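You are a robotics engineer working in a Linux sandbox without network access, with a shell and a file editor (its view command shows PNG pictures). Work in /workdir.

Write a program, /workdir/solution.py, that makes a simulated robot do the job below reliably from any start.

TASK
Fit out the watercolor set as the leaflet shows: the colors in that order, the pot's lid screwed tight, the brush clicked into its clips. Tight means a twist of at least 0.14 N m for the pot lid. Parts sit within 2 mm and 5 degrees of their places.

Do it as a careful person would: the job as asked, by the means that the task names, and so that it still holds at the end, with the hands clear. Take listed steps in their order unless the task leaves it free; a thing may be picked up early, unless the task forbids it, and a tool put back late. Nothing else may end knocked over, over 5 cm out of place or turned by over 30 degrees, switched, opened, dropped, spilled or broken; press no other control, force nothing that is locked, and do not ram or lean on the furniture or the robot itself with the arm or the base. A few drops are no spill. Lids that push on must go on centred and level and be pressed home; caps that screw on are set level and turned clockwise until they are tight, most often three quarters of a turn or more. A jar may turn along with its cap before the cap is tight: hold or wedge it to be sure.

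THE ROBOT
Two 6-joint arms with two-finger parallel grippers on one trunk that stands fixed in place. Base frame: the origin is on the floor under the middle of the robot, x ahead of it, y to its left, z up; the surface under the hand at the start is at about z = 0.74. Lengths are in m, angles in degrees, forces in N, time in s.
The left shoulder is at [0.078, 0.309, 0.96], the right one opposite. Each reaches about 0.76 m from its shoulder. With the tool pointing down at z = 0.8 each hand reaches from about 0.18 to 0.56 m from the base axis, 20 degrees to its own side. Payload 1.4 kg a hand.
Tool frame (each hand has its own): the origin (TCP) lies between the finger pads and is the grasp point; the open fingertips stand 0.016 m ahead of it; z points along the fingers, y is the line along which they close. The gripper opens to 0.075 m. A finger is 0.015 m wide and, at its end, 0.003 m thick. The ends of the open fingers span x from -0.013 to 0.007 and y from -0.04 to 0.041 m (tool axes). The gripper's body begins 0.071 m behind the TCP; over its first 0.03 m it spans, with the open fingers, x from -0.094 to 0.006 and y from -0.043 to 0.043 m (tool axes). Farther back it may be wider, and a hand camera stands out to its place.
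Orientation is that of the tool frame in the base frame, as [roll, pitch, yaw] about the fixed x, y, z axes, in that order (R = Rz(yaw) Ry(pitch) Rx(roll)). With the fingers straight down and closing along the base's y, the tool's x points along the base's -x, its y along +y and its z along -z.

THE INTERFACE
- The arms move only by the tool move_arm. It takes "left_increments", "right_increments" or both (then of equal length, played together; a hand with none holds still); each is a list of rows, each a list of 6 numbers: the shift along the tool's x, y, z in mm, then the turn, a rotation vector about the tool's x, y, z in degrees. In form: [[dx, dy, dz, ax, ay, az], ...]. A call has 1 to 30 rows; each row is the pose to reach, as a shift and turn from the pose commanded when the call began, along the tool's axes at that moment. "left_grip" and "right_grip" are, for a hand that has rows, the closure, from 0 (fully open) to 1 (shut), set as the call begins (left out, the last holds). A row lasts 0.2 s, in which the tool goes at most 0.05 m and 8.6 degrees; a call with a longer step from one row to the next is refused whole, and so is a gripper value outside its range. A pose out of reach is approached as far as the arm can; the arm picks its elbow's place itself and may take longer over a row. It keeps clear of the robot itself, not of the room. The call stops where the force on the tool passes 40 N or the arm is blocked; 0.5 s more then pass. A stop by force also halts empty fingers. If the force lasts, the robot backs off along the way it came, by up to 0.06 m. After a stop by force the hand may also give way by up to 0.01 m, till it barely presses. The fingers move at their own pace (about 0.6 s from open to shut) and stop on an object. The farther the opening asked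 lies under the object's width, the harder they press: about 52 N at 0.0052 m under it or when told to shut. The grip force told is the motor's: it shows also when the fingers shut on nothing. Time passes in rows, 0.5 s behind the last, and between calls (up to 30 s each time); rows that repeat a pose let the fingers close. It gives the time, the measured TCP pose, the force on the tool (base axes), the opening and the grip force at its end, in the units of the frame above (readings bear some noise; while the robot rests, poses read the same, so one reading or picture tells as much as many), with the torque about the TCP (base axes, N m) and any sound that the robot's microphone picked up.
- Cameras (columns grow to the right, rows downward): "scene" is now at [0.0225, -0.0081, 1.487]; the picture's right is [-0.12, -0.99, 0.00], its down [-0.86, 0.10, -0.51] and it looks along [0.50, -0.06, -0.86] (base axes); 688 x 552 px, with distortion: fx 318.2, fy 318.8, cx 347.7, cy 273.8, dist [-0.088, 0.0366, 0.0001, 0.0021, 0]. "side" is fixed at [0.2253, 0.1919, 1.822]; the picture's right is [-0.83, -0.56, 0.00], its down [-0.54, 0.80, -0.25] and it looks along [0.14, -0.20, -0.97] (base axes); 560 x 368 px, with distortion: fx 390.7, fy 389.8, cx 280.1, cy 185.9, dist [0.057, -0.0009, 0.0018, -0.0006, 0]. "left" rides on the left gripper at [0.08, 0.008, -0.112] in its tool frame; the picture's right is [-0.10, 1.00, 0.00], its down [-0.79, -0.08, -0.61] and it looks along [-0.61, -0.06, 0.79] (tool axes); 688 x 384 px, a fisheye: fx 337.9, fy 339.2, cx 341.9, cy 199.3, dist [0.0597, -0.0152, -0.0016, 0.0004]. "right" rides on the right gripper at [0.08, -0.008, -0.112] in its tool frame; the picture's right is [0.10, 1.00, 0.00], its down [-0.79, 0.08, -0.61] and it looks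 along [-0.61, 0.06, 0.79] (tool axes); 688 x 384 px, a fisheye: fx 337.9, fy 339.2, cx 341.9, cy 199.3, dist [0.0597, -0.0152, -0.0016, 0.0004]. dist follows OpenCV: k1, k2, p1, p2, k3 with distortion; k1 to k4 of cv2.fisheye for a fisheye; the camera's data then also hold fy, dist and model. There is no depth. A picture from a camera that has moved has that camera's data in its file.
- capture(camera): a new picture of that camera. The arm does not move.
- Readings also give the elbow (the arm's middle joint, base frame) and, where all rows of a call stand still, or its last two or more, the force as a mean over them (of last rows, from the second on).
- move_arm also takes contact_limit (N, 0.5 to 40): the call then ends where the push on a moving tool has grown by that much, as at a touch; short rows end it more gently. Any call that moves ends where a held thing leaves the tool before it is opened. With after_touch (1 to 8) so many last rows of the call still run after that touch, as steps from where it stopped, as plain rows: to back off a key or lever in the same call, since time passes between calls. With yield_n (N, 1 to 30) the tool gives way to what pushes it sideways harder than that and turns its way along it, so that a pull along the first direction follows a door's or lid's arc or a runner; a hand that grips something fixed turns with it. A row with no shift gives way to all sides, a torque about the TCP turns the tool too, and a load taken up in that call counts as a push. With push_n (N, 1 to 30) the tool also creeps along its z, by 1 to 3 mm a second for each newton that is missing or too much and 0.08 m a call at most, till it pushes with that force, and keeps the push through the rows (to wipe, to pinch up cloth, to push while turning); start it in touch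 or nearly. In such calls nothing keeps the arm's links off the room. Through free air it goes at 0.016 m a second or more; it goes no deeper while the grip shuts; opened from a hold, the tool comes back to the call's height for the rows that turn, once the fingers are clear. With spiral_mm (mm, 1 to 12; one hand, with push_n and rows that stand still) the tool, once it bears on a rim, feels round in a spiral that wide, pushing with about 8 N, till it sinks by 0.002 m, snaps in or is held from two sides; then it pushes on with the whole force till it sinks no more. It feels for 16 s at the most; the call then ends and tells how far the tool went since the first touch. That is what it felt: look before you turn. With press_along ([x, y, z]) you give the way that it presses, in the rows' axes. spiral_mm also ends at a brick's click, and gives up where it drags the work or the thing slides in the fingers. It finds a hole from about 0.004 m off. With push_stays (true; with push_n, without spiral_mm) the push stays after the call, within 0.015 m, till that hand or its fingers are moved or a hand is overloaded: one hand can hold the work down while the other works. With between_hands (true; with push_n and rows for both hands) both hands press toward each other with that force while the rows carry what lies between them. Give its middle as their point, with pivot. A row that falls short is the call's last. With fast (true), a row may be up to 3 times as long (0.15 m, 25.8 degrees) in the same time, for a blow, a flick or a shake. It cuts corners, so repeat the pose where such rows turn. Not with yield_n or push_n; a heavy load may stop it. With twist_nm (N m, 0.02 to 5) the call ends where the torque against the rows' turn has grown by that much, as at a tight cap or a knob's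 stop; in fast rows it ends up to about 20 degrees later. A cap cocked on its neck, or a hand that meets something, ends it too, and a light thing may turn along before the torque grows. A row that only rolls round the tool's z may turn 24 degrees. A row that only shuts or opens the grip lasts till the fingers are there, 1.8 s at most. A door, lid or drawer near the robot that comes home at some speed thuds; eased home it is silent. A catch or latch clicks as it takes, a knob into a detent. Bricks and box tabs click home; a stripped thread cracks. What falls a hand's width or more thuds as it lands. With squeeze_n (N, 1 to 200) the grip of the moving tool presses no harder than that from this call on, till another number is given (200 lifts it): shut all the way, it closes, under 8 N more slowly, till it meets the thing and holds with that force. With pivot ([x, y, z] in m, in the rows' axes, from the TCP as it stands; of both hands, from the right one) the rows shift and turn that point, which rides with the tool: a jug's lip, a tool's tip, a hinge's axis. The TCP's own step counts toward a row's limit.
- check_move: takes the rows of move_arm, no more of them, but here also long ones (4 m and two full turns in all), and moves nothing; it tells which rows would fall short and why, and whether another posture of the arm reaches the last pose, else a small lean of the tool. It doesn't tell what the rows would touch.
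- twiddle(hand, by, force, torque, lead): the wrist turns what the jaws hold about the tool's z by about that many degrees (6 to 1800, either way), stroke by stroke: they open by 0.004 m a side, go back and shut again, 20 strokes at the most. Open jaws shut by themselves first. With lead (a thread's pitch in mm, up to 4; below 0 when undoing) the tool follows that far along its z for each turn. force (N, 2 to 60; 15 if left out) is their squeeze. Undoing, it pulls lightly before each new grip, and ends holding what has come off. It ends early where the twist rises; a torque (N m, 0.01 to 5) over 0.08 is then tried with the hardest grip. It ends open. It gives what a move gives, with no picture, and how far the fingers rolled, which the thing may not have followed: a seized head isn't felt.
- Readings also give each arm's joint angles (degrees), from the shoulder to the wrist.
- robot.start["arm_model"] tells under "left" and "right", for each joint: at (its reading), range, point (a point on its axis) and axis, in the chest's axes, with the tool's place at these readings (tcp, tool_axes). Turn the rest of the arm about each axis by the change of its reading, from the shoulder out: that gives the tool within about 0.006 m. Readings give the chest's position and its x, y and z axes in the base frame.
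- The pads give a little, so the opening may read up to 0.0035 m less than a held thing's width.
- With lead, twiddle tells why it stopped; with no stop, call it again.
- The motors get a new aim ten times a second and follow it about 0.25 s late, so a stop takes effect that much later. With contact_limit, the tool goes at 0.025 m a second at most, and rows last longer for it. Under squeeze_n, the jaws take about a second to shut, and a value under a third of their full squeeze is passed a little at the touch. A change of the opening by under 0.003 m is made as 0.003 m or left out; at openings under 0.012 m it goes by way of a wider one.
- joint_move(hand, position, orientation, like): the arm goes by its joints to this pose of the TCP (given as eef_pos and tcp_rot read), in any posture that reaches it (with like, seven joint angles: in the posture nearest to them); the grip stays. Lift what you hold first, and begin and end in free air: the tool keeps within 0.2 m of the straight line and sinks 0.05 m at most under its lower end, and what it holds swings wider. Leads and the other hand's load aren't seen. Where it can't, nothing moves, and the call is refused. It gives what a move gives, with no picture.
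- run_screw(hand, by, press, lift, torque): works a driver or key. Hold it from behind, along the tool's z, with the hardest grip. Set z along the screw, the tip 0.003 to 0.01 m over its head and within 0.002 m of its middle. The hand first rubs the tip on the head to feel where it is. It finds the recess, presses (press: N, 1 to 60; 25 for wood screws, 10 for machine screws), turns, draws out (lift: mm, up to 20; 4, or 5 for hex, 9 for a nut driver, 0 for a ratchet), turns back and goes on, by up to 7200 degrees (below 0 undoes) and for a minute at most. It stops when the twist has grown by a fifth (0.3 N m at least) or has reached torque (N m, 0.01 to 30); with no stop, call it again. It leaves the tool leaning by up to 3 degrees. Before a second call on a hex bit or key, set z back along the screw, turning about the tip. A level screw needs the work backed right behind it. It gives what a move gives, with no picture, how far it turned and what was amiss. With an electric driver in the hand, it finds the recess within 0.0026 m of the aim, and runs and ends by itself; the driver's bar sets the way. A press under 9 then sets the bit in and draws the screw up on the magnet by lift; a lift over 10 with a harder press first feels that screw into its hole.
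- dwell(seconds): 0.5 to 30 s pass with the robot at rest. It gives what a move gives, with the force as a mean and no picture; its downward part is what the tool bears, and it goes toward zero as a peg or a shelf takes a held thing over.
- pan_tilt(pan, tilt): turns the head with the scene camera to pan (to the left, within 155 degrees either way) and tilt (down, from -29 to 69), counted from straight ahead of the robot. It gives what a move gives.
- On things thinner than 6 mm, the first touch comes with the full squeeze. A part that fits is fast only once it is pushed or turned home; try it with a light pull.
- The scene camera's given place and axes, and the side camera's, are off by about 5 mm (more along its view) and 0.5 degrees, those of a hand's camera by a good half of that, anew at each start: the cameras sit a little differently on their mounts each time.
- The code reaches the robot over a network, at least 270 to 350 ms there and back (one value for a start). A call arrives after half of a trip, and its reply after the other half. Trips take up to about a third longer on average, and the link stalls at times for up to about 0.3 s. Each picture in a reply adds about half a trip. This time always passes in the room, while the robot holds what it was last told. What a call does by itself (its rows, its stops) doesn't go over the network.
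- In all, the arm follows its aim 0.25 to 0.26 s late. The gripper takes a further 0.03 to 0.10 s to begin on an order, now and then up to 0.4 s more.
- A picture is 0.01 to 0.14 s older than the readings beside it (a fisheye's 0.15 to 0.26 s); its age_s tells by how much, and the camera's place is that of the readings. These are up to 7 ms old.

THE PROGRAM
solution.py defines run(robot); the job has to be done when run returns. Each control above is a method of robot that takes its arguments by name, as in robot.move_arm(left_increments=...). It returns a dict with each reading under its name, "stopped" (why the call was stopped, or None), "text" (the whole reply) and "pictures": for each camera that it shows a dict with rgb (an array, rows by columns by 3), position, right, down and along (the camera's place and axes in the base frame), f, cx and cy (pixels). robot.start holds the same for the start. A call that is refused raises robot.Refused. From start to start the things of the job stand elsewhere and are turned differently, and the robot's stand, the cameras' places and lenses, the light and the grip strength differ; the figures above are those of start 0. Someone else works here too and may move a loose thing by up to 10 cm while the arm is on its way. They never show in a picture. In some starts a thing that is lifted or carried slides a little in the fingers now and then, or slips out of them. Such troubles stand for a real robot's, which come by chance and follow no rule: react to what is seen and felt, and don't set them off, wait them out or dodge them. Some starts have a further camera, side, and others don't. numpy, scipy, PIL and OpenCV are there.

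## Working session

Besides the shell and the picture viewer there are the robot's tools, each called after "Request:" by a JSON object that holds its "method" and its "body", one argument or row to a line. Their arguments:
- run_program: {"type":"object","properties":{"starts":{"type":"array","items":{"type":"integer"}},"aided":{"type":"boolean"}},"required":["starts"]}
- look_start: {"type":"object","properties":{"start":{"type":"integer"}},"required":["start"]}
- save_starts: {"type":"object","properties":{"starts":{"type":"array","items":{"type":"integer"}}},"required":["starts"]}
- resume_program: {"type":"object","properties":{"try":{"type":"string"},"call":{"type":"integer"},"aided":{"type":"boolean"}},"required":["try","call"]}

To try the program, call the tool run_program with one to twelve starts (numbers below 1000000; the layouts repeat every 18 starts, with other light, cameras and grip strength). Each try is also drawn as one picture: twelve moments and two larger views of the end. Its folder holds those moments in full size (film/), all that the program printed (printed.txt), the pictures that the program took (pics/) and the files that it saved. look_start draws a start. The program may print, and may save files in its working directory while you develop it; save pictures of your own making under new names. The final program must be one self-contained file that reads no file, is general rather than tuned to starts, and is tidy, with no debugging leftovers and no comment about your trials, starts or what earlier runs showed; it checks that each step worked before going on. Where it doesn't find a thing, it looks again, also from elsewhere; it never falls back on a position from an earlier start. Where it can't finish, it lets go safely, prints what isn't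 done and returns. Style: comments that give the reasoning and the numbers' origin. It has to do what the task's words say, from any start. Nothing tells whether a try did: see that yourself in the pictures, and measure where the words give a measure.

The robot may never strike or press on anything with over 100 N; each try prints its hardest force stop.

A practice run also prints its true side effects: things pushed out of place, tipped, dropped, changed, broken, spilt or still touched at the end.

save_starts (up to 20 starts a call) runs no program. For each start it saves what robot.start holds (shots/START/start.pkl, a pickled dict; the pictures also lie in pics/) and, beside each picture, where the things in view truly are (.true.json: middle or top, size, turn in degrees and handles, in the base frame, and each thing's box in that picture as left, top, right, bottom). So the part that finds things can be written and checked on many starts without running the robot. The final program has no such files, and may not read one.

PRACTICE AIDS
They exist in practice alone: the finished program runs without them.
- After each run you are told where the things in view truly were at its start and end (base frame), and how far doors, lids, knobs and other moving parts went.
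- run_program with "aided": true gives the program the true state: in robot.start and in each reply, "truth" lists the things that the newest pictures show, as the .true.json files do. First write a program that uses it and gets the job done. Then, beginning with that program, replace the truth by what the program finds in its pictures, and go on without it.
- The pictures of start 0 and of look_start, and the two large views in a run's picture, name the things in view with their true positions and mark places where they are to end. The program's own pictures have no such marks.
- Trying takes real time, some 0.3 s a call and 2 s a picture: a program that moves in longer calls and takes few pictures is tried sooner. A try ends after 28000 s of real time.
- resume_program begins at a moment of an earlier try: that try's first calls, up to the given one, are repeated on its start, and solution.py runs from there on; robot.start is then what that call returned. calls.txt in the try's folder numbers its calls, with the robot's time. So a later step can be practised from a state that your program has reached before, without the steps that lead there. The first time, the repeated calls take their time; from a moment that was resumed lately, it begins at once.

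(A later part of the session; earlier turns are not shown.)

```bash
cd /workdir; cat src/p6_arm.py src/p3_models.py src/p3b_grasps.py
```

```text
# ----------------------------------------------------------------------------
# An arm: where it truly is, and how to get it somewhere in spite of soft joints
# ----------------------------------------------------------------------------

class Arm:
    """Poses given to an arm are true poses of the hand (the frame of its fingers) in the base frame.
    q is what the joints read, aim what they were last told."""

    # Measured on the joints, in degrees: how far they trail their aim through friction, how far the
    # link trails the motor through play, and how far it bends for each N m of its own weight.
    FRICTION = rad([0.2, 0.85, 0.5, 0.55, 0.55, 0.42])
    PLAY = rad([0.15, 0.03, 0, 0, 0.06, 0.04])
    BENDING = rad([0, 0, 0, 0.5, 0.7, 0])
    # The joints' stiffness in N m a radian: the force readings over how far the joints trail.
    STIFFNESS = np.array([80, 80, 80, 20, 10, 10])
    # How far off the arm's foot, its joints' zeros and the fingers' seat may be.
    DOUBT = np.r_[sigmas((15, 10, 4), (0.3, 0.4, 1.0)), rad([0.5, 0.4, 0.5, 2.5, 2.5, 2.5]), sigmas((0.6, 0.5, 1.2), 0.15)]
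    # Under its own weight the whole arm leans back and the shoulder gives.
    USUAL = np.r_[0, 0, -2 * MM, rad([0, -0.7, 0]), rad([0, 0.7, 0, 0, 0, 0]), -1.4 * MM, 0, -1.8 * MM, 0, 0, 0]

    def __init__(self, robot, name):
        self.robot, self.name, self.side = robot, name, SIDE[name]
        self.kin = Kinematics(robot.start["arm_model"][name], np.array(robot.start["chest position"]))
        # The camera's pose in the hand's frame, as the robot's data give it until the fingers are seen.
        u, _, v = np.linalg.svd([[-0.0977 * self.side, -0.787, -0.6092],
                                 [0.9952, -0.0772 * self.side, -0.0599 * self.side], [0, -0.6121, 0.7907]])
        self.lens = pose(u @ v, (0.08, 0.008 * self.side, -0.1123))
        self.errors = self.USUAL
        self.way = np.zeros(6)      # the direction in which each joint last moved
        self.q = None
        self.note(robot.start)
        self.aim = self.q
        self.lag = np.array([self.FRICTION, self.FRICTION])     # as last seen, turning back and forth
        self.run = np.zeros(6)      # how far each joint has been driven since it last turned round
        self.green = np.zeros(3)    # the table's tones in its camera
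        self.picture = None
        self.astray = False         # after a stop the robot picks an aim of its own

    # -- where the hand is

    def note(self, reply):
        R = Rotation.from_euler("xyz", reply[self.name + "_tcp_rot"], degrees=True).as_matrix()
        q = self.kin.inverse(pose(R, reply[self.name + "_eef_pos"]))
        if np.isnan(q).any():
            q = rad(np.delete(reply[self.name + "_joint angles"], 2))
        if self.q is not None:
            self.way = np.clip(self.way + (q - self.q) / rad(0.15), -1, 1)
        self.q, self.opening = q, reply[self.name + "_opening"]

    def flex(self, q, way, errors):
        """What the links' true angles have over the readings."""
        frames = self.kin.frames(q)
        weight = apply(frames[-1], (-0.044, 0, -0.1))        # the gripper's kilogram
        torque = np.zeros(np.shape(q))
        for joint, axis in ((3, 1), (4, 2)):
            lever = weight - frames[joint][..., :3, 3] + 0.4 * (frames[4] - frames[joint])[..., :3, 3]
            torque[..., joint] = (np.cross(lever, -9.81 * UP) * frames[joint][..., :3, axis]).sum(-1)
        return errors[6:12] - self.PLAY * way + self.BENDING * torque * self.kin.sign

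    def hand_at(self, q, way=0, errors=None):
        errors = self.errors if errors is None else errors
        foot = about(self.kin.foot, from_twist(errors[:6]))
        return foot @ self.kin.forward(q + self.flex(q, way, errors)) @ from_twist(errors[12:])

    @property
    def hand(self):
        return self.hand_at(self.q, self.way)

    def joints_for(self, hand):
        """The readings at which the hand is at a pose (or at each of many); NaN if out of reach."""
        foot = about(self.kin.foot, from_twist(self.errors[:6]))
        links = self.kin.inverse(inv(foot) @ hand @ inv(from_twist(self.errors[12:])))
        return links - self.flex(links - self.errors[6:12], 0, self.errors)

    def calibrate(self, sightings):
        """Fits the errors to (readings, ways, camera's pose, its covariance) from several postures.
        Returns what is left of each, in standard deviations."""
        q, way, seen, spread = (np.array(column) for column in zip(*sightings))
        whiten = np.linalg.cholesky(inv(2 * spread + np.diag(sigmas(0.45, 0.1) ** 2)))

        def left_over(x):
            twists = [to_twist(T) for T in inv(seen) @ self.hand_at(q, way, self.USUAL + x * self.DOUBT) @ self.lens]
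            return np.einsum("nij,ni->nj", whiten, twists)

        x = least_squares(lambda x: np.r_[left_over(x).ravel(), x], np.zeros(18), loss="soft_l1", f_scale=2).x
        self.errors = self.USUAL + x * self.DOUBT
        return np.sqrt((left_over(x) ** 2).mean(1))

    def look(self):
        """A picture from the hand's camera. It is up to 0.26 s old, so the arm must have come to rest."""
        self.picture = Picture(self.robot.capture(camera=self.name)["pictures"][self.name])
        self.picture.T, self.picture.green = self.hand @ self.lens, self.green
        self.picture.border[292:, 150:540] = 1
        return self.view(self.opening)

    def view(self, opening):
        """The last picture, with the fingers reckoned at an opening."""
        picture = copy(self.picture)
        picture.robot = [(inv(self.lens) @ shift(0, side * opening / 2, 0), solid)
                         for side, solids in FINGER_SOLIDS.items() for solid in solids]
        return picture

    # -- moving

    def send(self, aims, opening=None, **options):
        """Plays joint aims as rows. Rows count from the last aim, so that is tracked here."""
        aims = np.array(aims)
        for part in np.array_split(aims, (len(aims) - 1) // 20 + 1):
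            steps = inv(self.kin.forward(self.aim)) @ self.kin.forward(part)
            options[self.name + "_increments"] = [(to_twist(T) / sigmas(1, 1)).tolist() for T in steps]
            if opening is not None:
                options[self.name + "_grip"] = float(np.clip(1 - opening / 0.075, 0, 1))
            try:
                reply = self.robot.move_arm(**options)
            except self.robot.Refused as refusal:
                raise Trouble(str(refusal)) from None
            self.aim = part[-1]
            self.note(reply)
            self.reply = reply
            if reply["stopped"] or any("out of reach" in key for key in reply):
                note(self.name, "stopped:", reply["stopped"], [key for key in reply if "out of reach" in key])
                self.aim, self.astray = self.q, True
                raise Trouble("the arm was stopped")
        return reply

    def rows(self, aims, pace=1.0):
        """Fills a path of joint aims out to rows of at most pace times 35 mm and 7 degrees, of the
        tool or of any joint, which start and end gently."""
        corners = np.vstack([self.aim, aims])
        places = np.linspace(0, len(corners) - 1, 12 * len(corners))
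        fine = np.stack([np.interp(places, np.arange(len(corners)), column) for column in corners.T], 1)
        T = self.kin.forward(fine)
        steps = np.array([to_twist(step) for step in inv(T[:-1]) @ T[1:]])
        turns = np.maximum(np.linalg.norm(steps[:, 3:], axis=1), np.abs(np.diff(fine, axis=0)).max(1))
        effort = np.maximum(np.linalg.norm(steps[:, :3], axis=1) / 0.035, turns / rad(7))
        effort = np.r_[0, np.cumsum(np.maximum(effort, 1e-6))] / pace
        count = int(np.ceil(effort[-1] + 1.5))
        speed = np.minimum(1, 0.35 * np.minimum(np.arange(1, count + 1), np.arange(count, 0, -1)))
        speed = speed if speed.sum() >= effort[-1] else np.r_[speed[:count // 2], 1, speed[count // 2:]]
        marks = np.cumsum(speed) / speed.sum() * effort[-1]
        return np.stack([np.interp(marks, effort, column) for column in fine.T], 1)

    def leads(self, path):
        """Aims that bring the joints along a path: each runs ahead by its friction."""
        aims, last, lead = [], self.q, self.aim - self.q
        self.run = np.zeros(6)
        for q in path:
            gap = np.where(np.abs(q - last) > rad(0.07), q - last, 0)
            self.run = np.where(gap * self.run < 0, 0, self.run) + gap
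            lead = np.where(gap > 0, self.lag[1], np.where(gap < 0, -self.lag[0], lead))
            last = last + gap
            aims.append(last + lead)
        return np.array(aims)

    def learn(self, trust):
        """Notes, after a move through free air, how far the joints that had a run-up trail their aim."""
        for row, way in enumerate((-1, 1)):
            trail = np.clip(way * (self.aim - self.q), -self.FRICTION, 2.5 * self.FRICTION)
            self.lag[row] += trust * (way * self.run > rad(0.5)) * (trail - self.lag[row])

    def swing(self, path, pace=1.0, **options):
        """Along a path of joint angles, through free air."""
        path = np.array(path)
        rows = self.rows(np.vstack([path[:-1], self.leads(path)[-1]]), pace)
        self.send(np.vstack([rows, rows[-1]]), **options)
        self.learn(0.35)

    def press(self, poses, force):
        """Through the poses, bearing down with a force: the aim lies beyond by what the joints give."""
        path = self.joints_for(np.array(poses))
        aims = [q + self.kin.jacobian(q).T @ np.r_[-force * UP, 0, 0, 0] / self.STIFFNESS for q in path]
        return self.send(self.rows(aims, 0.5))

    def glide(self, *poses, step=6 * MM, **options):
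        """In straight lines through the poses, by about a step to a row."""
        line = [self.hand]
        for target in poses:
            twist = to_twist(inv(line[-1]) @ target)
            count = int(np.hypot(np.linalg.norm(twist[:3]), 0.05 * np.linalg.norm(twist[3:])) / step) + 1
            line += list(line[-1] @ from_twist(np.arange(1, count + 1)[:, None] / count * twist))
        path = self.joints_for(np.array(line[1:]))
        if (self.kin.room(path) < -4).any():
            raise Trouble("out of reach")
        # The path is that of the links, which trail the motors by the play.
        links = np.vstack([self.q - self.PLAY * self.way, path])
        ways = [self.way]
        for gap in np.diff(links, axis=0):
            ways.append(np.where(np.abs(gap) > rad(0.03), np.sign(gap), ways[-1]))
        aims = self.leads(path + self.PLAY * ways[1:])
        return self.send(np.vstack([aims, aims[-1]]), **options)

    def settle(self, target, way, sideways, lengthways):
        """Comes to a pose from the direction `way`. The joints stick and then jump by half a degree, so a
        miss can't be made up from rest: the hand backs off and comes again, knowing how they trail."""
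        for _ in range(4):
            self.glide(shift(way * 0.014) @ target, target, step=5 * MM)
            self.learn(0.9)
            miss = (self.hand - target)[:3, 3]
            note("settle", miss / MM)
            if np.linalg.norm(miss - way * (miss @ way)) < sideways and abs(miss @ way) < lengthways:
                break

    def grip(self, opening, **options):
        """Moves the fingers. Their jolt would set off a joint that still strains toward its aim, so
        first the aim is taken back to the middle of the band in which friction holds the joints."""
        self.send([self.q + (self.lag[1] - self.lag[0]) / 2])
        self.send([self.aim], opening, **options)

    def restart(self, q):
        """Goes to a posture by the robot's own joint move, which makes the aim known for certain."""
        T = self.kin.forward(q)
        angles = Rotation.from_matrix(T[:3, :3]).as_euler("xyz", degrees=True)
        try:
            self.note(self.robot.joint_move(hand=self.name, position=T[:3, 3].tolist(), orientation=angles.tolist()))
        except self.robot.Refused as refusal:
            raise Trouble(str(refusal)) from None
        self.aim, self.astray = q, False
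# ----------------------------------------------------------------------------
# The things of the job and the gripper, as measured in the hand cameras' pictures (mm)
# ----------------------------------------------------------------------------

POCKETS = ((-37.8, 43.9), (-37.8, -16.1))
POT_RECESS, DISH_RECESS = (66.0, 43.9), (66.0, -20.0)
CELLS = (-37.4, -12.5, 12.5, 37.4)
CLIPS = ((-28.0, -64.0), (36.0, -64.0))
BRUSH_PLACE = (10.0, -64.0, 29.0)   # the middle of its handle; the leaflet shows the bristles toward -x
BLOCK_TOP, BLOCK_FLOOR, RACK_FLOOR = 16.5, 12.3, 8.3
LID_SET, LID_DOWN, PITCH = 40.5, 35.5, 3.0      # the lid's edge over the pot's foot, and the thread's pitch


def block_shape():
    clips = [box((x - 4, x + 4), (y - 8.3, y + 8.3), (BLOCK_TOP, 29.5)) for x, y in CLIPS]
    shape = Shape(box((-105, 105), (-80, 80), (0, BLOCK_TOP)), *clips)
    shape.screens = clips
    shape.sweep([(-9, 1.5), (0, 1.5), (0, BLOCK_TOP), (-9, BLOCK_TOP)], "^^", (105, 80), step=4)
    hollow = np.array([(9, BLOCK_TOP), (0, BLOCK_TOP), (0, BLOCK_FLOOR), (-9, BLOCK_FLOOR)])
    for centre in POCKETS:
        shape.sweep(hollow, "^v", (53.7, 19.75), centre, step=4)
    shape.sweep(hollow + (19.8, 0), "^v", None, POT_RECESS, step=4)
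    return shape.sweep(hollow + (21.9, 0), "^v", None, DISH_RECESS, step=4)


def rack_shape():
    shape = Shape(box((-53, 53), (-19, 19), (0, 13)))
    shape.sweep([(-5, 0.4), (0, 0.4), (0, 12.9), (-3, 12.9)], "^^", (52.6, 18.8), step=3)
    for x in CELLS:
        shape.sweep([(4, 12.9), (0, 12.9), (0, RACK_FLOOR), (-8, RACK_FLOOR)], "^v", (10.65, 15.9), (x, 0), step=3)
    return shape


# The edges are bevelled, so they show about 0.5 mm inside the solids.
BLOCK, RACK = block_shape(), rack_shape()
CAKE = Shape(box((-9.5, 9.5), (-15, 15), (0, 14))).sweep(
    [(-5, 0.5), (0, 0.5), (0, 8), (-0.66, 13.3), (-8, 13.3)], "^v^", (9.45, 14.85), step=2)
CAKE_CORE = box((-6, 6), (-15, 15), (0, 14))        # what is in the way of fingers that go between cakes
POT = Shape(drum((19, 0), (19, 46))).sweep(
    [(0, 0), (17.6, 0), (19.05, 2), (19.05, 35), (17.5, 36), (17.5, 45.8), (14.25, 45.8), (14.25, 4)], "~~..^^")
LID = Shape(drum((21.5, 0), (21.5, 13))).sweep([(10, 0.5), (21.5, 0.5), (21.2, 12.4), (0, 12.4)], "^^")
# The jar is the pot with its lid screwed down.
JAR = Shape(drum((19, 0), (19, LID_DOWN)), drum((21.5, LID_DOWN), (21.5, LID_DOWN + 13)))
JAR.sweep([(0, 0), (17.6, 0), (19.05, 2), (19.05, LID_DOWN - 3)], "~~")
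JAR.sweep(np.array([(10, 0.5), (21.5, 0.5), (21.2, 12.4), (0, 12.4)]) + (0, LID_DOWN), "^^")
JAR.screens = [drum((17, 2), (17, LID_DOWN)), drum((19.5, LID_DOWN + 2), (19.5, LID_DOWN + 11))]
DISH = Shape(drum((21, 0), (24, 19))).sweep(
    [(10, 0.7), (20.5, 0.7), (22.6, 13.7), (24, 18.1), (22.25, 18.1), (18.1, 3.1), (0, 3.1)], "^.^^v")
# The brush's z runs along it, from the middle of the handle toward the bristles.
BRUSH = Shape(drum((5, -50), (5, 50), (3.5, 80), (1, 89))).sweep(
    [(0, -50.3), (3, -50.3), (5, -47), (5, 50), (3.4, 69), (3.6, 74), (0.5, 89), (0, 89)], "~~vv..", step=1.8)
# It comes on two rests, which hold it this high over the table.
RESTS, RESTS_TOP = [box((-1, 1), (-9, 9), (z - 5, z + 5)) for z in (-28, 36)], 16

# A finger's sections in the hand's frame: z, x of its back, thickness. Its front is at x = 7.
FINGER = np.array([(15.85, -4.2, 2.75), (0, -18.1, 5.6), (-10.84, -24.6, 7.5), (-25, -34, 13.4), (-62, -80, 26)])


def finger_solids(side):
    def section(z, back, thickness):
        return [(x, side * y, z) for x in (7, back) for y in (0, thickness)]

    return [Solid(np.array(section(*a) + section(*b)) * MM) for a, b in zip(FINGER[[0, 2]], FINGER[[2, 4]])]


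FINGER_SOLIDS = {side: finger_solids(side) for side in (-1, 1)}


def finger_shape(opening):
    """The outlines of both fingers near their tips, as the hand's camera sees them."""
    shape = Shape()
    for side in (-1, 1):
        z, back, thickness = FINGER[:4].T
        lines = [np.c_[0 * z + 7, side * (opening / MM / 2 + thickness), z]]
        if opening > 0.05:
            lines.append(np.c_[back, 0 * z + side * opening / MM / 2, z])
        for line in lines:
            for a, b in zip(line, line[1:]):
                points = a + np.linspace(0.12, 0.88, 8)[:, None] * (b - a)
                shape.edge(points * MM, unit(b - a), [UP, UP], [-UP, -UP], 1)
        tip = np.tile((7, side * (opening / MM / 2 + 0.7), z[0]), (3, 1))
        shape.edge(tip * MM, (0, 1, 0), [UP, UP], [-UP, -UP], 1)
    return shape
class Grasp:
    """A way to hold a part: the hand's pose in the part's frame, the width between the pads, how far
    down the part they reach, how far the fingers open to each side to take it and to let go (all mm),
    and how much less it is liked than the best."""

    def __init__(self, hand, width, bite, slack, cost):
        self.hand, self.width, self.bite, self.cost = hand, width * MM, bite * MM, cost
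        self.wide, self.loose = (width + 2 * np.array(slack)) * MM


def pinches(top, face, width, bite, slack=(7, 4), cost=0.0):
    """Grasps that close along the y of the frame `face` and reach bite under the point top of the part
    (mm), with the hand leaning about that y by any angle at which it clears a flat table."""
    x, z = grid(np.arange(-30, 7.1, 0.5), np.arange(-16, 15.9, 0.45)).T
    pad = np.c_[x, 0 * x, z][x >= np.interp(-z, -FINGER[:, 0], FINGER[:, 1])]
    grasps = []
    for lean in (-42, -30, -20, -10, 0, 8, 16, 24, 30, 36, 41, 45, 49, 52):
        R = ry(-lean) @ DOWN
        points = apply(R, pad)
        lowest = points[:, 2].min()
        middle = points[points[:, 2] < lowest + min(bite, 10), 0].mean()
        hand = shift(np.array(top) * MM) @ face @ shift(-middle * MM, 0, (-bite - lowest) * MM) @ R
        grasps.append(Grasp(hand, width, bite, slack, cost))
    return grasps


def by_flank_or_foot(height):
    """Grasps for a pot that has fallen over."""
    flanks = [pinches((19 * side, 0, height), ry(90 * side), 38, 26, cost=1) for side in (-1, 1)]
    return flanks[0] + flanks[1] + pinches((0, 0, 0), ry(180), 38, 26, cost=2)


# The bites leave the fingertips about 2 mm over the rim of the hollow that the part goes into.
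# Cakes in a rack are 6 mm apart, so fingers that go between them bite less and hardly open.
CAKE_GRASPS = (pinches((0, 0, 14), rz(0), 30, 7.5) + pinches((0, 0, 14), rz(90), 19, 6.5, (7, 1), 2.5)
               + pinches((0, 0, 14), rz(90), 19, 6.5, (2, 1), 4)
               + [grasp for top, face, width in (((9.5, 0, 7), ry(90), 30), ((-9.5, 0, 7), ry(-90), 30),
                                                 ((0, 15, 7), rz(90) @ ry(90), 19), ((0, -15, 7), rz(90) @ ry(-90), 19),
                                                 ((0, 0, 0), ry(180), 30))
                  for grasp in pinches(top, face, width, 11, cost=4)])
# A rack is taken across its width, or from inside its end cells.
RACK_GRASPS = ([grasp for x in (0, -20, 20, -40, 40) for grasp in pinches((x, 0, 13), rz(0), 38, 6.5, cost=abs(x) / 15)]
               + pinches((0, 0, 13), rz(90), 53.4, 4.8, (6, 3), 3))
POT_GRASPS = pinches((0, 0, 46), rz(0), 38, 26, (9, 4)) + by_flank_or_foot(25)
LID_GRASPS = pinches((0, 0, 13), rz(0), 43, 10)
TURNING_GRASPS = pinches((0, 0, 13), rz(0), 43, 12, (9, 9))
JAR_TOP_GRASPS = pinches((0, 0, LID_DOWN + 13), rz(0), 43, 13)
JAR_GRASPS = JAR_TOP_GRASPS + by_flank_or_foot(18)
DISH_GRASPS = pinches((0, 0, 19), rz(0), 48, 11)
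# The brush is taken between its rests, which is also between the clips.
BRUSH_GRASPS = [grasp for side in (-1, 1) for grasp in pinches((5 * side, 0, 5), ry(90 * side), 10, 8.5)]
```

```bash
cd /workdir; cat dev/dbg.py dev/full.py; cat src/p7_terrain.py src/p7b_plan.py
```

```text
"""development harness: logging, overlays, checkpoints"""
import lib, pickle, cv2, numpy as np, time, os, gzip, traceback
from lib import *
from kin0 import Log
np.set_printoptions(precision=1,suppress=True,linewidth=220)
F=[None]; R=[None]; T0=time.time()
def note(*w):
    if F[0] is None: F[0]=open('notes.txt','a')
    print('[%d]'%(R[0].n if R[0] else 0),*w,file=F[0],flush=True)
NAMES={id(getattr(lib,n)):n for n in('BLOCK','RACK','CAKE','POT','LID','DISH','BRUSH','JAR')}
for n in ('BLOCK','RACK','CAKE','POT','LID','DISH','BRUSH','JAR'):
    lib.__dict__.update({'_S%s%d'%(n,k):s for k,s in enumerate(getattr(lib,n).solids)}); NAMES.update({id(s):'_S%s%d'%(n,k) for k,s in enumerate(getattr(lib,n).solids)})
for k,v in FINGER_SOLIDS.items():
    for i,s in enumerate(v): lib.__dict__['_F%d%d'%(k,i)]=s; NAMES[id(s)]='_F%d%d'%(k,i)
def _get(p): 
    d={k:v for k,v in p.__dict__.items() if k not in('smooth','grain','open_view')}; return d
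def _set(p,d): p.__dict__.update(d); p.smooth=cv2.GaussianBlur(p.rgb.astype(np.float32),(0,0),.6)
Picture.__getstate__=_get; Picture.__setstate__=_set
Picture.__copy__=lambda p:(lambda q:(q.__dict__.update(p.__dict__),q)[1])(Picture.__new__(Picture))
Terrain.__getstate__=lambda t:dict(heights=t.heights,grown={})
class P(pickle.Pickler):
    def persistent_id(s,o):
        if isinstance(o,(Log,Replay)): return 'robot'
        return NAMES.get(id(o))
class Un(pickle.Unpickler):
    def persistent_load(s,k): return R[0] if k=='robot' else getattr(lib,k)
def dump(o,f):
    with gzip.open(f,'wb',1) as h: P(h).dump(o)
def load(f): return Un(gzip.open(f,'rb')).load()
def draw(p,items,k=2):
    im=cv2.resize(p.rgb,None,fx=k,fy=k,interpolation=cv2.INTER_CUBIC); im=np.clip(255*(im/255.)**.75,0,255).astype(np.uint8)
    for it,col in zip(items,((255,0,255),(0,255,255),(255,255,0),(255,0,0))):
        pts=find_edges(it[0],it[1],p,2,it[2] if len(it)>2 else ())[0]
        for u in p.project(apply(it[1],pts)) if len(pts) else []:
            cv2.circle(im,tuple(np.round(((u+.5)*k-.5)*16).astype(int).tolist()),12,col,-1,cv2.LINE_AA,4)
    return im
def show(tag,p,*items):
    os.makedirs('raw',exist_ok=True); dump((p,items,R[0].last.get('truth')),'raw/%04d_%s.pkl'%(R[0].n,tag))
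def wrap(robot):
    R[0]=Log(robot); return R[0]
def mark(job,name):
    dump((R[0].n,job),'ck_%04d.pkl'%R[0].n); note('MARK',name,'real %.0f'%(time.time()-T0),'clock',R[0].__dict__.get('clock'))
def restore(path):
    n,job=load(path)
    if R[0]: R[0].n=n
    new=Job.__new__(Job); fresh={p.name:p for p in [make_rack(),make_pot(),make_lid(),make_jar(),make_dish(),make_brush()]+[make_cake(*c) for c in {**WARM,**COOL}.items()]}
    for old in set(job.parts+[job.pot,job.lid,job.jar]):
        for k,v in fresh[old.name].__dict__.items():
            if k not in('T','seat','last_seen') and not k.startswith('state_') or k not in old.__dict__: setattr(old,k,v)
    return job
KEY={'rack':'pan rack','cake':'watercolor cake','pot':'water pot','lid':'pot lid','dish':'mixing dish','brush':'travel brush'}
def truth(job,part,seat):
    """nearest true thing of that kind, in the true block frame"""
    tr=R[0].last.get('truth')
    if not tr: return
    b=[t for t in tr if 'block' in t['name']]
    if not b: return
    b=b[0]; B=shift(*b['centre'][:2],.74)@rz(b['yaw']); want=apply(seat,part.middle if part.shape is not JAR else (0,0,.023))
    if part.shape is BRUSH: want=np.array([-.010,-.064,.028])
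    c=[(apply(inv(B),np.array(t['centre']))-want,t) for t in tr if KEY[part.name.split()[-1]]==t['name']]
    if c:
        d,t=min(c,key=lambda e:np.linalg.norm(e[0])); note('TRUE',part.name,d*1e3,'tilt',t['tilt'],'yaw',round((t['yaw']-b['yaw']+90)%180-90,1),t['foot_top_z'])
lib.note=note; lib.show=show; lib.truth=truth; lib.mark=mark
def tr(*names):
    for t in R[0].last.get('truth') or []:
        if any(n in t['name'] for n in names) and 'board' not in t['name']: note('   T',t['name'],t['centre'],'yaw',t['yaw'],'tilt',t['tilt'],t['foot_top_z'],{k:v for k,v in t.items() if k not in('name','centre','yaw','tilt','foot_top_z','box','size')} or '')
def extra(reply):
    return [l for l in reply['text'].split('\n') if not l.startswith(('left_','right_','clock','chest','head','right joints','left joints'))]
def guarded(f):
    try: f()
    except Exception: note('CRASH',traceback.format_exc())
    note('END real %.0f'%(time.time()-T0))
class Done(BaseException): pass
class Replay:
    """plays a run's log back, for offline debugging"""
    class Refused(Exception): pass
    def __init__(s,run):
        import kin0
        from PIL import Image
        s.d='/workdir/runs/'+run; s.L=kin0.readlog(s.d); s.start=s.L[0][2]; s.files={n:c['file'] for n,_,c,_,_ in kin0.shots(s.d)}; s.i=0; s.n=0; s.last={}
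        s.first=s.L[1][2]['n']-1
    def __getattr__(s,name):
        def f(**kw):
            from PIL import Image
            s.i+=1
            if s.i>=len(s.L): raise Done()
            nm,_,r=s.L[s.i]; s.n=r['n']
            if nm!=name: print('replay parts at',s.n,nm,name); raise Done()
            if name=='capture': r['pictures'][kw['camera']]['rgb']=np.array(Image.open(s.files[r['n']]))
            s.last=r
            return r
        return f
def replay(run):
    import sys
    F[0]=sys.stdout; R[0]=Replay(run); lib.show=lambda *a:None; lib.mark=lambda *a:None
    return R[0]
def resume(run,n):
    """the job at the last checkpoint before call n, with the log set to play on from there"""
    import glob
    rp=replay(run); f=[f for f in sorted(glob.glob(rp.d+'/ck_*')) if int(f[-8:-4])<=n][-1]
    job=restore(f); rp.i=rp.n-rp.first; return job
def keep(tag,*things): dump((things,R[0].last.get('truth'),R[0].start.get('truth')),'keep_%04d_%s.pkl'%(R[0].n,tag))
lib.keep=keep
class Capped(BaseException): pass
CAP=[1e9,1e9]; TROUBLES=[0]
_note=note
def note(*w):
    _note(*w)
    if w and w[0]=='TROUBLE': TROUBLES[0]+=1
    if time.time()-T0>CAP[0] or TROUBLES[0]>CAP[1]: CAP[:]=1e9,1e9; raise Capped()
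lib.note=note
def guarded(f,seconds=1e9,troubles=1e9):
    CAP[:]=seconds,troubles
    try: f()
    except Capped: note('CAPPED')
    except Exception: note('CRASH',traceback.format_exc())
    note('END real %.0f'%(time.time()-T0))
import sys; sys.path.insert(0,'/workdir/dev')
from dbg import *
def run(robot):
    guarded(lambda: lib.run(wrap(robot)))
# ----------------------------------------------------------------------------
# What is in the way
# ----------------------------------------------------------------------------

TALLEST = 0.06      # the pot on a board, and 6 mm to spare


def hand_points(opening, side):
    """Points on the fingertips, and points on the rest of the gripper and its camera."""
    tips, body = [], []
    for z in (15.85, 13, 10, 6, 2, -3, -9, -16, -25, -37, -50, -62):
        back, thickness = (np.interp(-z, -FINGER[:, 0], FINGER[:, k]) for k in (1, 2))
        half = opening / MM / 2 + np.array([0, thickness])
        across = np.linspace(back, 7, 5 if z > -20 else 7)
        (tips if z > -20 else body).append(grid(across, np.r_[half, -half], [z]))
    body.append(grid(np.linspace(-94, 6, 7), np.linspace(-56, 56, 8), [-71, -101]))
    body.append(grid([-80, -44, -8], [-36, 0, 36], [-135, -170]))
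    body.append(np.array([88, 8 * side, -122]) + apply(ry(-37.7), grid(*[[-14, 0, 14]] * 3)))
    body.append(grid([20, 40, 60], [0], [-125]))
    return np.vstack(tips) * MM, np.vstack(body) * MM


class Terrain:
    """The height of whatever stands on each spot of the table."""

    CELL = 2 * MM
    XS, YS = np.arange(0.0, 1.0, CELL), np.arange(-0.8, 0.8, CELL)

    def __init__(self, heights=None):
        self.heights = np.full((len(self.XS), len(self.YS)), TABLE, np.float32) if heights is None else heights.copy()
        self.grown = {}

    def cells(self, points):
        return (points[..., :2] - (self.XS[0], self.YS[0])) / self.CELL

    def add(self, T, solids):
        for solid in solids:
            corners = apply(T, solid.corners)
            mask = np.zeros(self.heights.shape, np.uint8)
            cv2.fillConvexPoly(mask, cv2.convexHull(np.round(self.cells(corners)[:, ::-1] * 8).astype(np.int32)), 1, shift=3)
            self.heights[mask > 0] = np.maximum(self.heights[mask > 0], corners[:, 2].max())
        self.grown = {}
        return self

    def grown_by(self, margin):
        """The greatest height within margin of each cell."""
        size = 2 * int(round(margin / self.CELL)) + 1
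        if size not in self.grown:
            self.grown[size] = cv2.dilate(self.heights, cv2.getStructuringElement(cv2.MORPH_ELLIPSE, (size, size)))
        return self.grown[size]

    def under(self, points, margin):
        i, j = np.moveaxis(np.round(self.cells(np.nan_to_num(points))).astype(int), -1, 0)
        return self.grown_by(margin)[np.clip(i, 0, len(self.XS) - 1), np.clip(j, 0, len(self.YS) - 1)]

    def clearance(self, poses, points, margin):
        """How high the points, carried by each pose, stay over everything within margin."""
        placed = apply(poses, points)
        return (placed[..., 2] - self.under(placed, margin)).min(-1)


def furnishings(picture):
    """The leaflet, the wall and the shirts: large patches in the head's picture that are neither green
    nor wood. Seen from above and the front, each such patch covers the thing's foot."""
    terrain = Terrain()
    spots = grid(Terrain.XS, Terrain.YS, [TABLE])
    plan = tones(sample(picture.smooth, picture.project(spots))).reshape(len(Terrain.XS), -1, 3)
    plan = plan - np.median(plan[plan[..., 0] < np.percentile(plan[..., 0], 10)], 0)
    yellow = (plan[..., 0] > 0.15) & (plan[..., 1] > 0.5)
    green = cv2.morphologyEx((plan[..., 0] < 0.07).astype(np.uint8), cv2.MORPH_OPEN, np.ones((15, 15), np.uint8))
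    _, patches, stats, _ = cv2.connectedComponentsWithStats(green * (plan[..., 2] > -0.9))
    large = np.isin(patches, 1 + np.flatnonzero(stats[1:, cv2.CC_STAT_AREA] > 0.1 * stats[1:, cv2.CC_STAT_AREA].max()))
    top = cv2.fillConvexPoly(np.zeros_like(green), cv2.convexHull(cv2.findNonZero(large.astype(np.uint8))), 1)
    pale = (plan[..., 0] > 0.08) & (plan[..., 1] < 0.02) & (Terrain.XS[:, None] > 0.55) & (top > 0)
    for mask, height in ((yellow, 0.07), (pale, 0.35)):
        thick = cv2.morphologyEx(mask.astype(np.uint8), cv2.MORPH_OPEN, np.ones((3, 3), np.uint8))
        outlines, _ = cv2.findContours(thick, cv2.RETR_EXTERNAL, cv2.CHAIN_APPROX_SIMPLE)
        filled = cv2.drawContours(np.zeros_like(thick), outlines, -1, 1, -1)
        filled = cv2.morphologyEx(filled, cv2.MORPH_CLOSE, np.ones((9, 9), np.uint8))
        large = cv2.morphologyEx(filled, cv2.MORPH_OPEN, cv2.getStructuringElement(cv2.MORPH_ELLIPSE, (31, 31)))
        terrain.heights[large > 0] = TABLE + height
    return terrain


def clear_of_robot(poses, points):
    """How far the points stay from the robot's own platform, mast and shoulders."""
    x, y, z = np.moveaxis(apply(poses, points), -1, 0)
    return np.min([np.maximum(x - 0.17, z - 0.86), np.hypot(x, y) - 0.09, np.hypot(x - 0.06, np.abs(y) - 0.3) - 0.07], 0).min(-1)


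def rise(arm, T, height):
    """Joint angles that lift the hand from T by a height, or by as much of it as the arm can.
    Where it is at the end of a joint, it draws in toward its foot or away from it as it rises."""
    inward = unit((arm.kin.foot - T[:3, 3]) * (1, 1, 0))
    share = np.linspace(0, 1, 5)[:, None]
    for part, draw in grid((1, 0.6, 0.3), (0, 0.3, -0.3, 0.7, -0.7)):
        q = arm.joints_for(shifts(part * height * (share * UP + draw * share ** 2 * inward)) @ T)
        if arm.kin.room(q).min() > min(0, arm.kin.room(q[0]) - 1):
            return q
    return q[:1]


def route(arm, goal, terrain, load=None, height=12 * MM):
    """A path of joint angles from where the arm is to a pose, lifted as far as it takes to keep
    the hand and its load that height over everything on the way."""
    if arm.kin.room(arm.joints_for(goal)) < -4:
        raise Trouble("that is out of the %s arm's reach" % arm.name)
    points = np.vstack([*hand_points(arm.opening, arm.side), *([] if load is None else [load])])
    ends = np.array([arm.hand, goal])
    allowed = np.minimum(terrain.clearance(ends, points, 8 * MM) - MM, height)
    share, best = np.linspace(0, 1, 41)[:, None], (-np.inf, None)
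    # Where lifting the ends isn't enough, the shoulder leans back in between.
    for lean, lift in grid((0, 8, 18), (0, 0.015, 0.03, 0.045, 0.06, 0.08, 0.11, 0.15)):
        up, down = (rise(arm, T, max(ends[:, 2, 3].min() + lift - T[2, 3], 0)) for T in ends)
        up[0] = arm.q
        across = up[-1] + share * (down[-1] - up[-1]) - np.sin(np.pi * share) * rad([0, lean, 0, 0, 0, 0])
        poses = arm.hand_at(across)
        placed = apply(poses, points)
        # Close to either end the hand may be as low as it is there.
        away = np.array([np.linalg.norm(placed - placed[end], axis=-1).max(-1) for end in (0, -1)])
        needed = np.minimum(height, (allowed[:, None] + np.maximum(away - 4 * MM, 0)).min(0))
        short = max((needed - terrain.clearance(poses, points, 8 * MM)).max(), 0)
        # Things may have been moved since they were seen, so a long way leads over the tallest of them.
        far = np.linalg.norm((poses[:, None] - ends)[..., :2, 3], axis=-1).min(1) > 0.05
        low = max(TABLE + TALLEST - placed[far, :, 2].min(initial=1), 0)
        if short < 0.7 * height and clear_of_robot(poses, points).min() > -0.01 and arm.kin.room(across).min() > -7:
            best = max(best, (-short - 0.05 * low, np.vstack([up[1:], across[4:-1:4], down[::-1]])), key=lambda way: way[0])
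        if best[0] == 0:
            break
    if best[1] is None:
        raise Trouble("the %s arm has no way there" % arm.name)
    return best[1]
# ----------------------------------------------------------------------------
# Choosing the arm, the grasp and the way
# ----------------------------------------------------------------------------

def approach(hand):
    """The way in which a hand comes to a part: from above, square to the line on which it closes."""
    return unit(UP - hand[..., :3, 1] * hand[..., 2, 1, None])


def effort(arm, hands, opening, terrain, give=0.0):
    """How awkward each of many poses of the hand is, with these fingers; infinite if it can't be had.
    The fingertips may dip into the terrain by `give`."""
    cost = np.full(len(hands), np.inf)
    able = np.flatnonzero((hands[:, 2, 2] < -0.45) & (np.abs(hands[:, 2, 1]) < 0.65))
    room = np.min([arm.kin.room(arm.joints_for(shifts(approach(hands[able]) * height) @ hands[able]))
                   for height in (0, 0.04)], 0)
    able, room = able[room > 2], room[room > 2]
    hands = hands[able]
    tips, body = hand_points(opening, arm.side)
    lifted = raised(hands, give)
    free = (terrain.clearance(lifted, tips, 2 * MM) > 0.5 * MM) & (terrain.clearance(hands, body, 4 * MM) > 3 * MM)
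    free &= clear_of_robot(hands, body) > 0.01
    cramped = (terrain.clearance(lifted, tips, 6 * MM) < 0.5 * MM) + 2.0 * (terrain.clearance(hands, body, 14 * MM) < 10 * MM)
    # The camera sees the fingertips' surroundings best from steeply above.
    grazing = angle_between(hands[:, :3, :3] @ (arm.lens[:3, 3] - (0, 0, 0.012)), UP)
    awkward = ((np.maximum(grazing - 30, 0) / 30) ** 2 + (angle_between(hands[:, :3, 2], -UP) / 45) ** 2
               + (hands[:, 2, 1] / 0.3) ** 2 + (np.maximum(15 - room, 0) / 8) ** 2 + cramped)
    cost[able[free]] = awkward[free]
    return cost


def efforts(arms, part, grasps, poses, terrain, placing):
    """The effort for each arm, grasp, pose of the part and symmetry."""
    looks = (poses[:, None] @ part.symmetries).reshape(-1, 4, 4)
    costs = [[effort(arm, looks @ grasp.hand, grasp.loose if placing else grasp.wide, terrain, 2 * MM * placing)
              for grasp in grasps] for arm in arms]
    return np.reshape(costs, (len(arms), len(grasps), len(poses), -1))


class Transfer:
    """An arm takes a part, which lies at `start` as the grasp sees it, and sets it down at `end`.
    `last` tells whether that is the goal; `held` is the part's pose in the hand's frame."""

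    def __init__(self, part, arm, grasp, start, end, last, cost):
        self.part, self.arm, self.grasp, self.start, self.end = part, arm, grasp, start, end
        self.last, self.cost = last, cost
        self.held = inv(grasp.hand)


NO_STOPS = np.zeros((0, 4, 4))


def first_transfer(arms, part, grasps, stops, goal, terrain):
    """The first transfer on the cheapest way from where the part lies to the goal, with up to three of
    the stops on the way for a new grasp. None if there is no way. Fitting a part in wants an easy
    posture most, taking it less, and setting it down on the table least."""
    starts, ends = np.concatenate([part.T[None], stops]), np.concatenate([stops, goal[None]])
    taking = 0.6 * efforts(arms, part, grasps, starts, terrain, False)
    placing = efforts(arms, part, grasps, ends, terrain, True) + np.reshape([grasp.cost for grasp in grasps], (-1, 1, 1))
    placing[:, :, :-1] *= 0.3
    to_go = np.r_[np.full(len(stops), np.inf), 0]
    for _ in range(3):
        onward = (placing.min(-1) + to_go).min(-1)
        to_go[:-1] = 2.5 + (taking[:, :, 1:].min(-1) + onward[..., None]).min((0, 1))
    total = taking[:, :, :1].min(-1) + placing.min(-1) + to_go
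    a, g, k = np.unravel_index(total.argmin(), total.shape)
    if np.isinf(total.min()):
        return None
    return Transfer(part, arms[a], grasps[g], part.T @ part.symmetries[taking[a, g, 0].argmin()],
                    ends[k] @ part.symmetries[placing[a, g, k].argmin()], k == len(stops), total.min())


def footprint(part):
    """Points that fill the part's bounding box, about 8 mm apart."""
    low, high = part.corners.min(0), part.corners.max(0)
    return grid(*[np.linspace(a, b, int((b - a) / (8 * MM)) + 2) for a, b in zip(low, high)])


def free_places(part, ways, terrain, top, count):
    """Up to count poses in which the part lies in one of the ways on a flat, free spot of the table or
    of a board, 15 mm from anything else and from any edge. Those near the table's middle go first."""
    ways = ways @ shift(-part.middle)
    ways = shifts(-apply(ways, part.corners)[..., 2].min(1)[:, None] * UP) @ ways
    spots = grid(np.arange(0.24, 0.62, 0.025), np.arange(-0.35, 0.36, 0.025), [0])
    poses = (shifts(spots)[:, None] @ ways).reshape(-1, 4, 4)
    points = apply(poses, footprint(part))
    high = terrain.under(points, 15 * MM).max(1)
    low = -Terrain(-terrain.heights * top).under(points, 15 * MM).max(1)
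    poses = (shifts(high[:, None] * UP) @ poses)[(high - low < MM) & (high < TABLE + 0.01)]
    far = np.linalg.norm(poses[:, :2, 3] - (0.38, 0), axis=1) + np.random.default_rng(0).uniform(0, 0.3, len(poses))
    return poses[np.argsort(far)[:count]]


def pulling(arm, part, terrain, top):
    """How to draw a part that lies too far off toward an arm with the shut fingertips on its top: how
    near that brings it, the hand's pose and the pull. None if the arm can't."""
    corners = apply(part.T, part.corners)
    # A long part is drawn by its nearer end, so that it swings round to point at the arm.
    spots = apply(part.T, part.middle + np.outer((-1, 1), np.maximum(np.ptp(part.corners, axis=0) / 2 - 0.028, 0)))
    spot = np.r_[min(spots, key=lambda p: np.linalg.norm(p - arm.kin.foot))[:2], corners[:, 2].max()]
    yaw, pitch, roll = grid(heading(spot - arm.kin.foot) + np.arange(-30, 31, 10), np.arange(20, 69, 3), np.arange(-105, 106, 15)).T
    hands = hand_pose((0, 0, 0), yaw, pitch, roll)
    tips, body = hand_points(0, arm.side)
    placed = apply(hands, tips)
    hands[:, :3, 3] = spot - placed[np.arange(len(hands)), placed[..., 2].argmin(1)]
    hands = hands[(arm.kin.room(arm.joints_for(hands)) > 0) & (terrain.clearance(hands, body, 4 * MM) > 4 * MM)]
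    edge = Terrain(np.where(top, terrain.heights, 1))
    best = None
    for way, length in grid(np.arange(0, 360, 15), (0.03, 0.05, 0.07, 0.1, 0.13)) if len(hands) else []:
        pull = rz(way)[:3, 0] * length
        left = max(np.linalg.norm((spot + pull - arm.kin.foot)[:2]), 0.57) + 0.1 * length
        steps = shifts(np.linspace(0.2, 1, 5)[:, None] * pull)
        if best is not None and left >= best[0]:
            continue
        if edge.under(apply(steps @ part.T, footprint(part)), 4 * MM).max() > corners[:, 2].min() + 4 * MM:
            continue
        room = np.minimum(arm.kin.room(arm.joints_for(hands)), arm.kin.room(arm.joints_for(steps[-1] @ hands)))
        clear = np.min([terrain.clearance(step @ hands, body, 4 * MM) for step in np.r_[FLAT, steps]], 0)
        ease = np.minimum(room, (clear - 4 * MM) / MM)
        if ease.max() > 0:
            best = left, hands[ease.argmax()], pull
    return best
```

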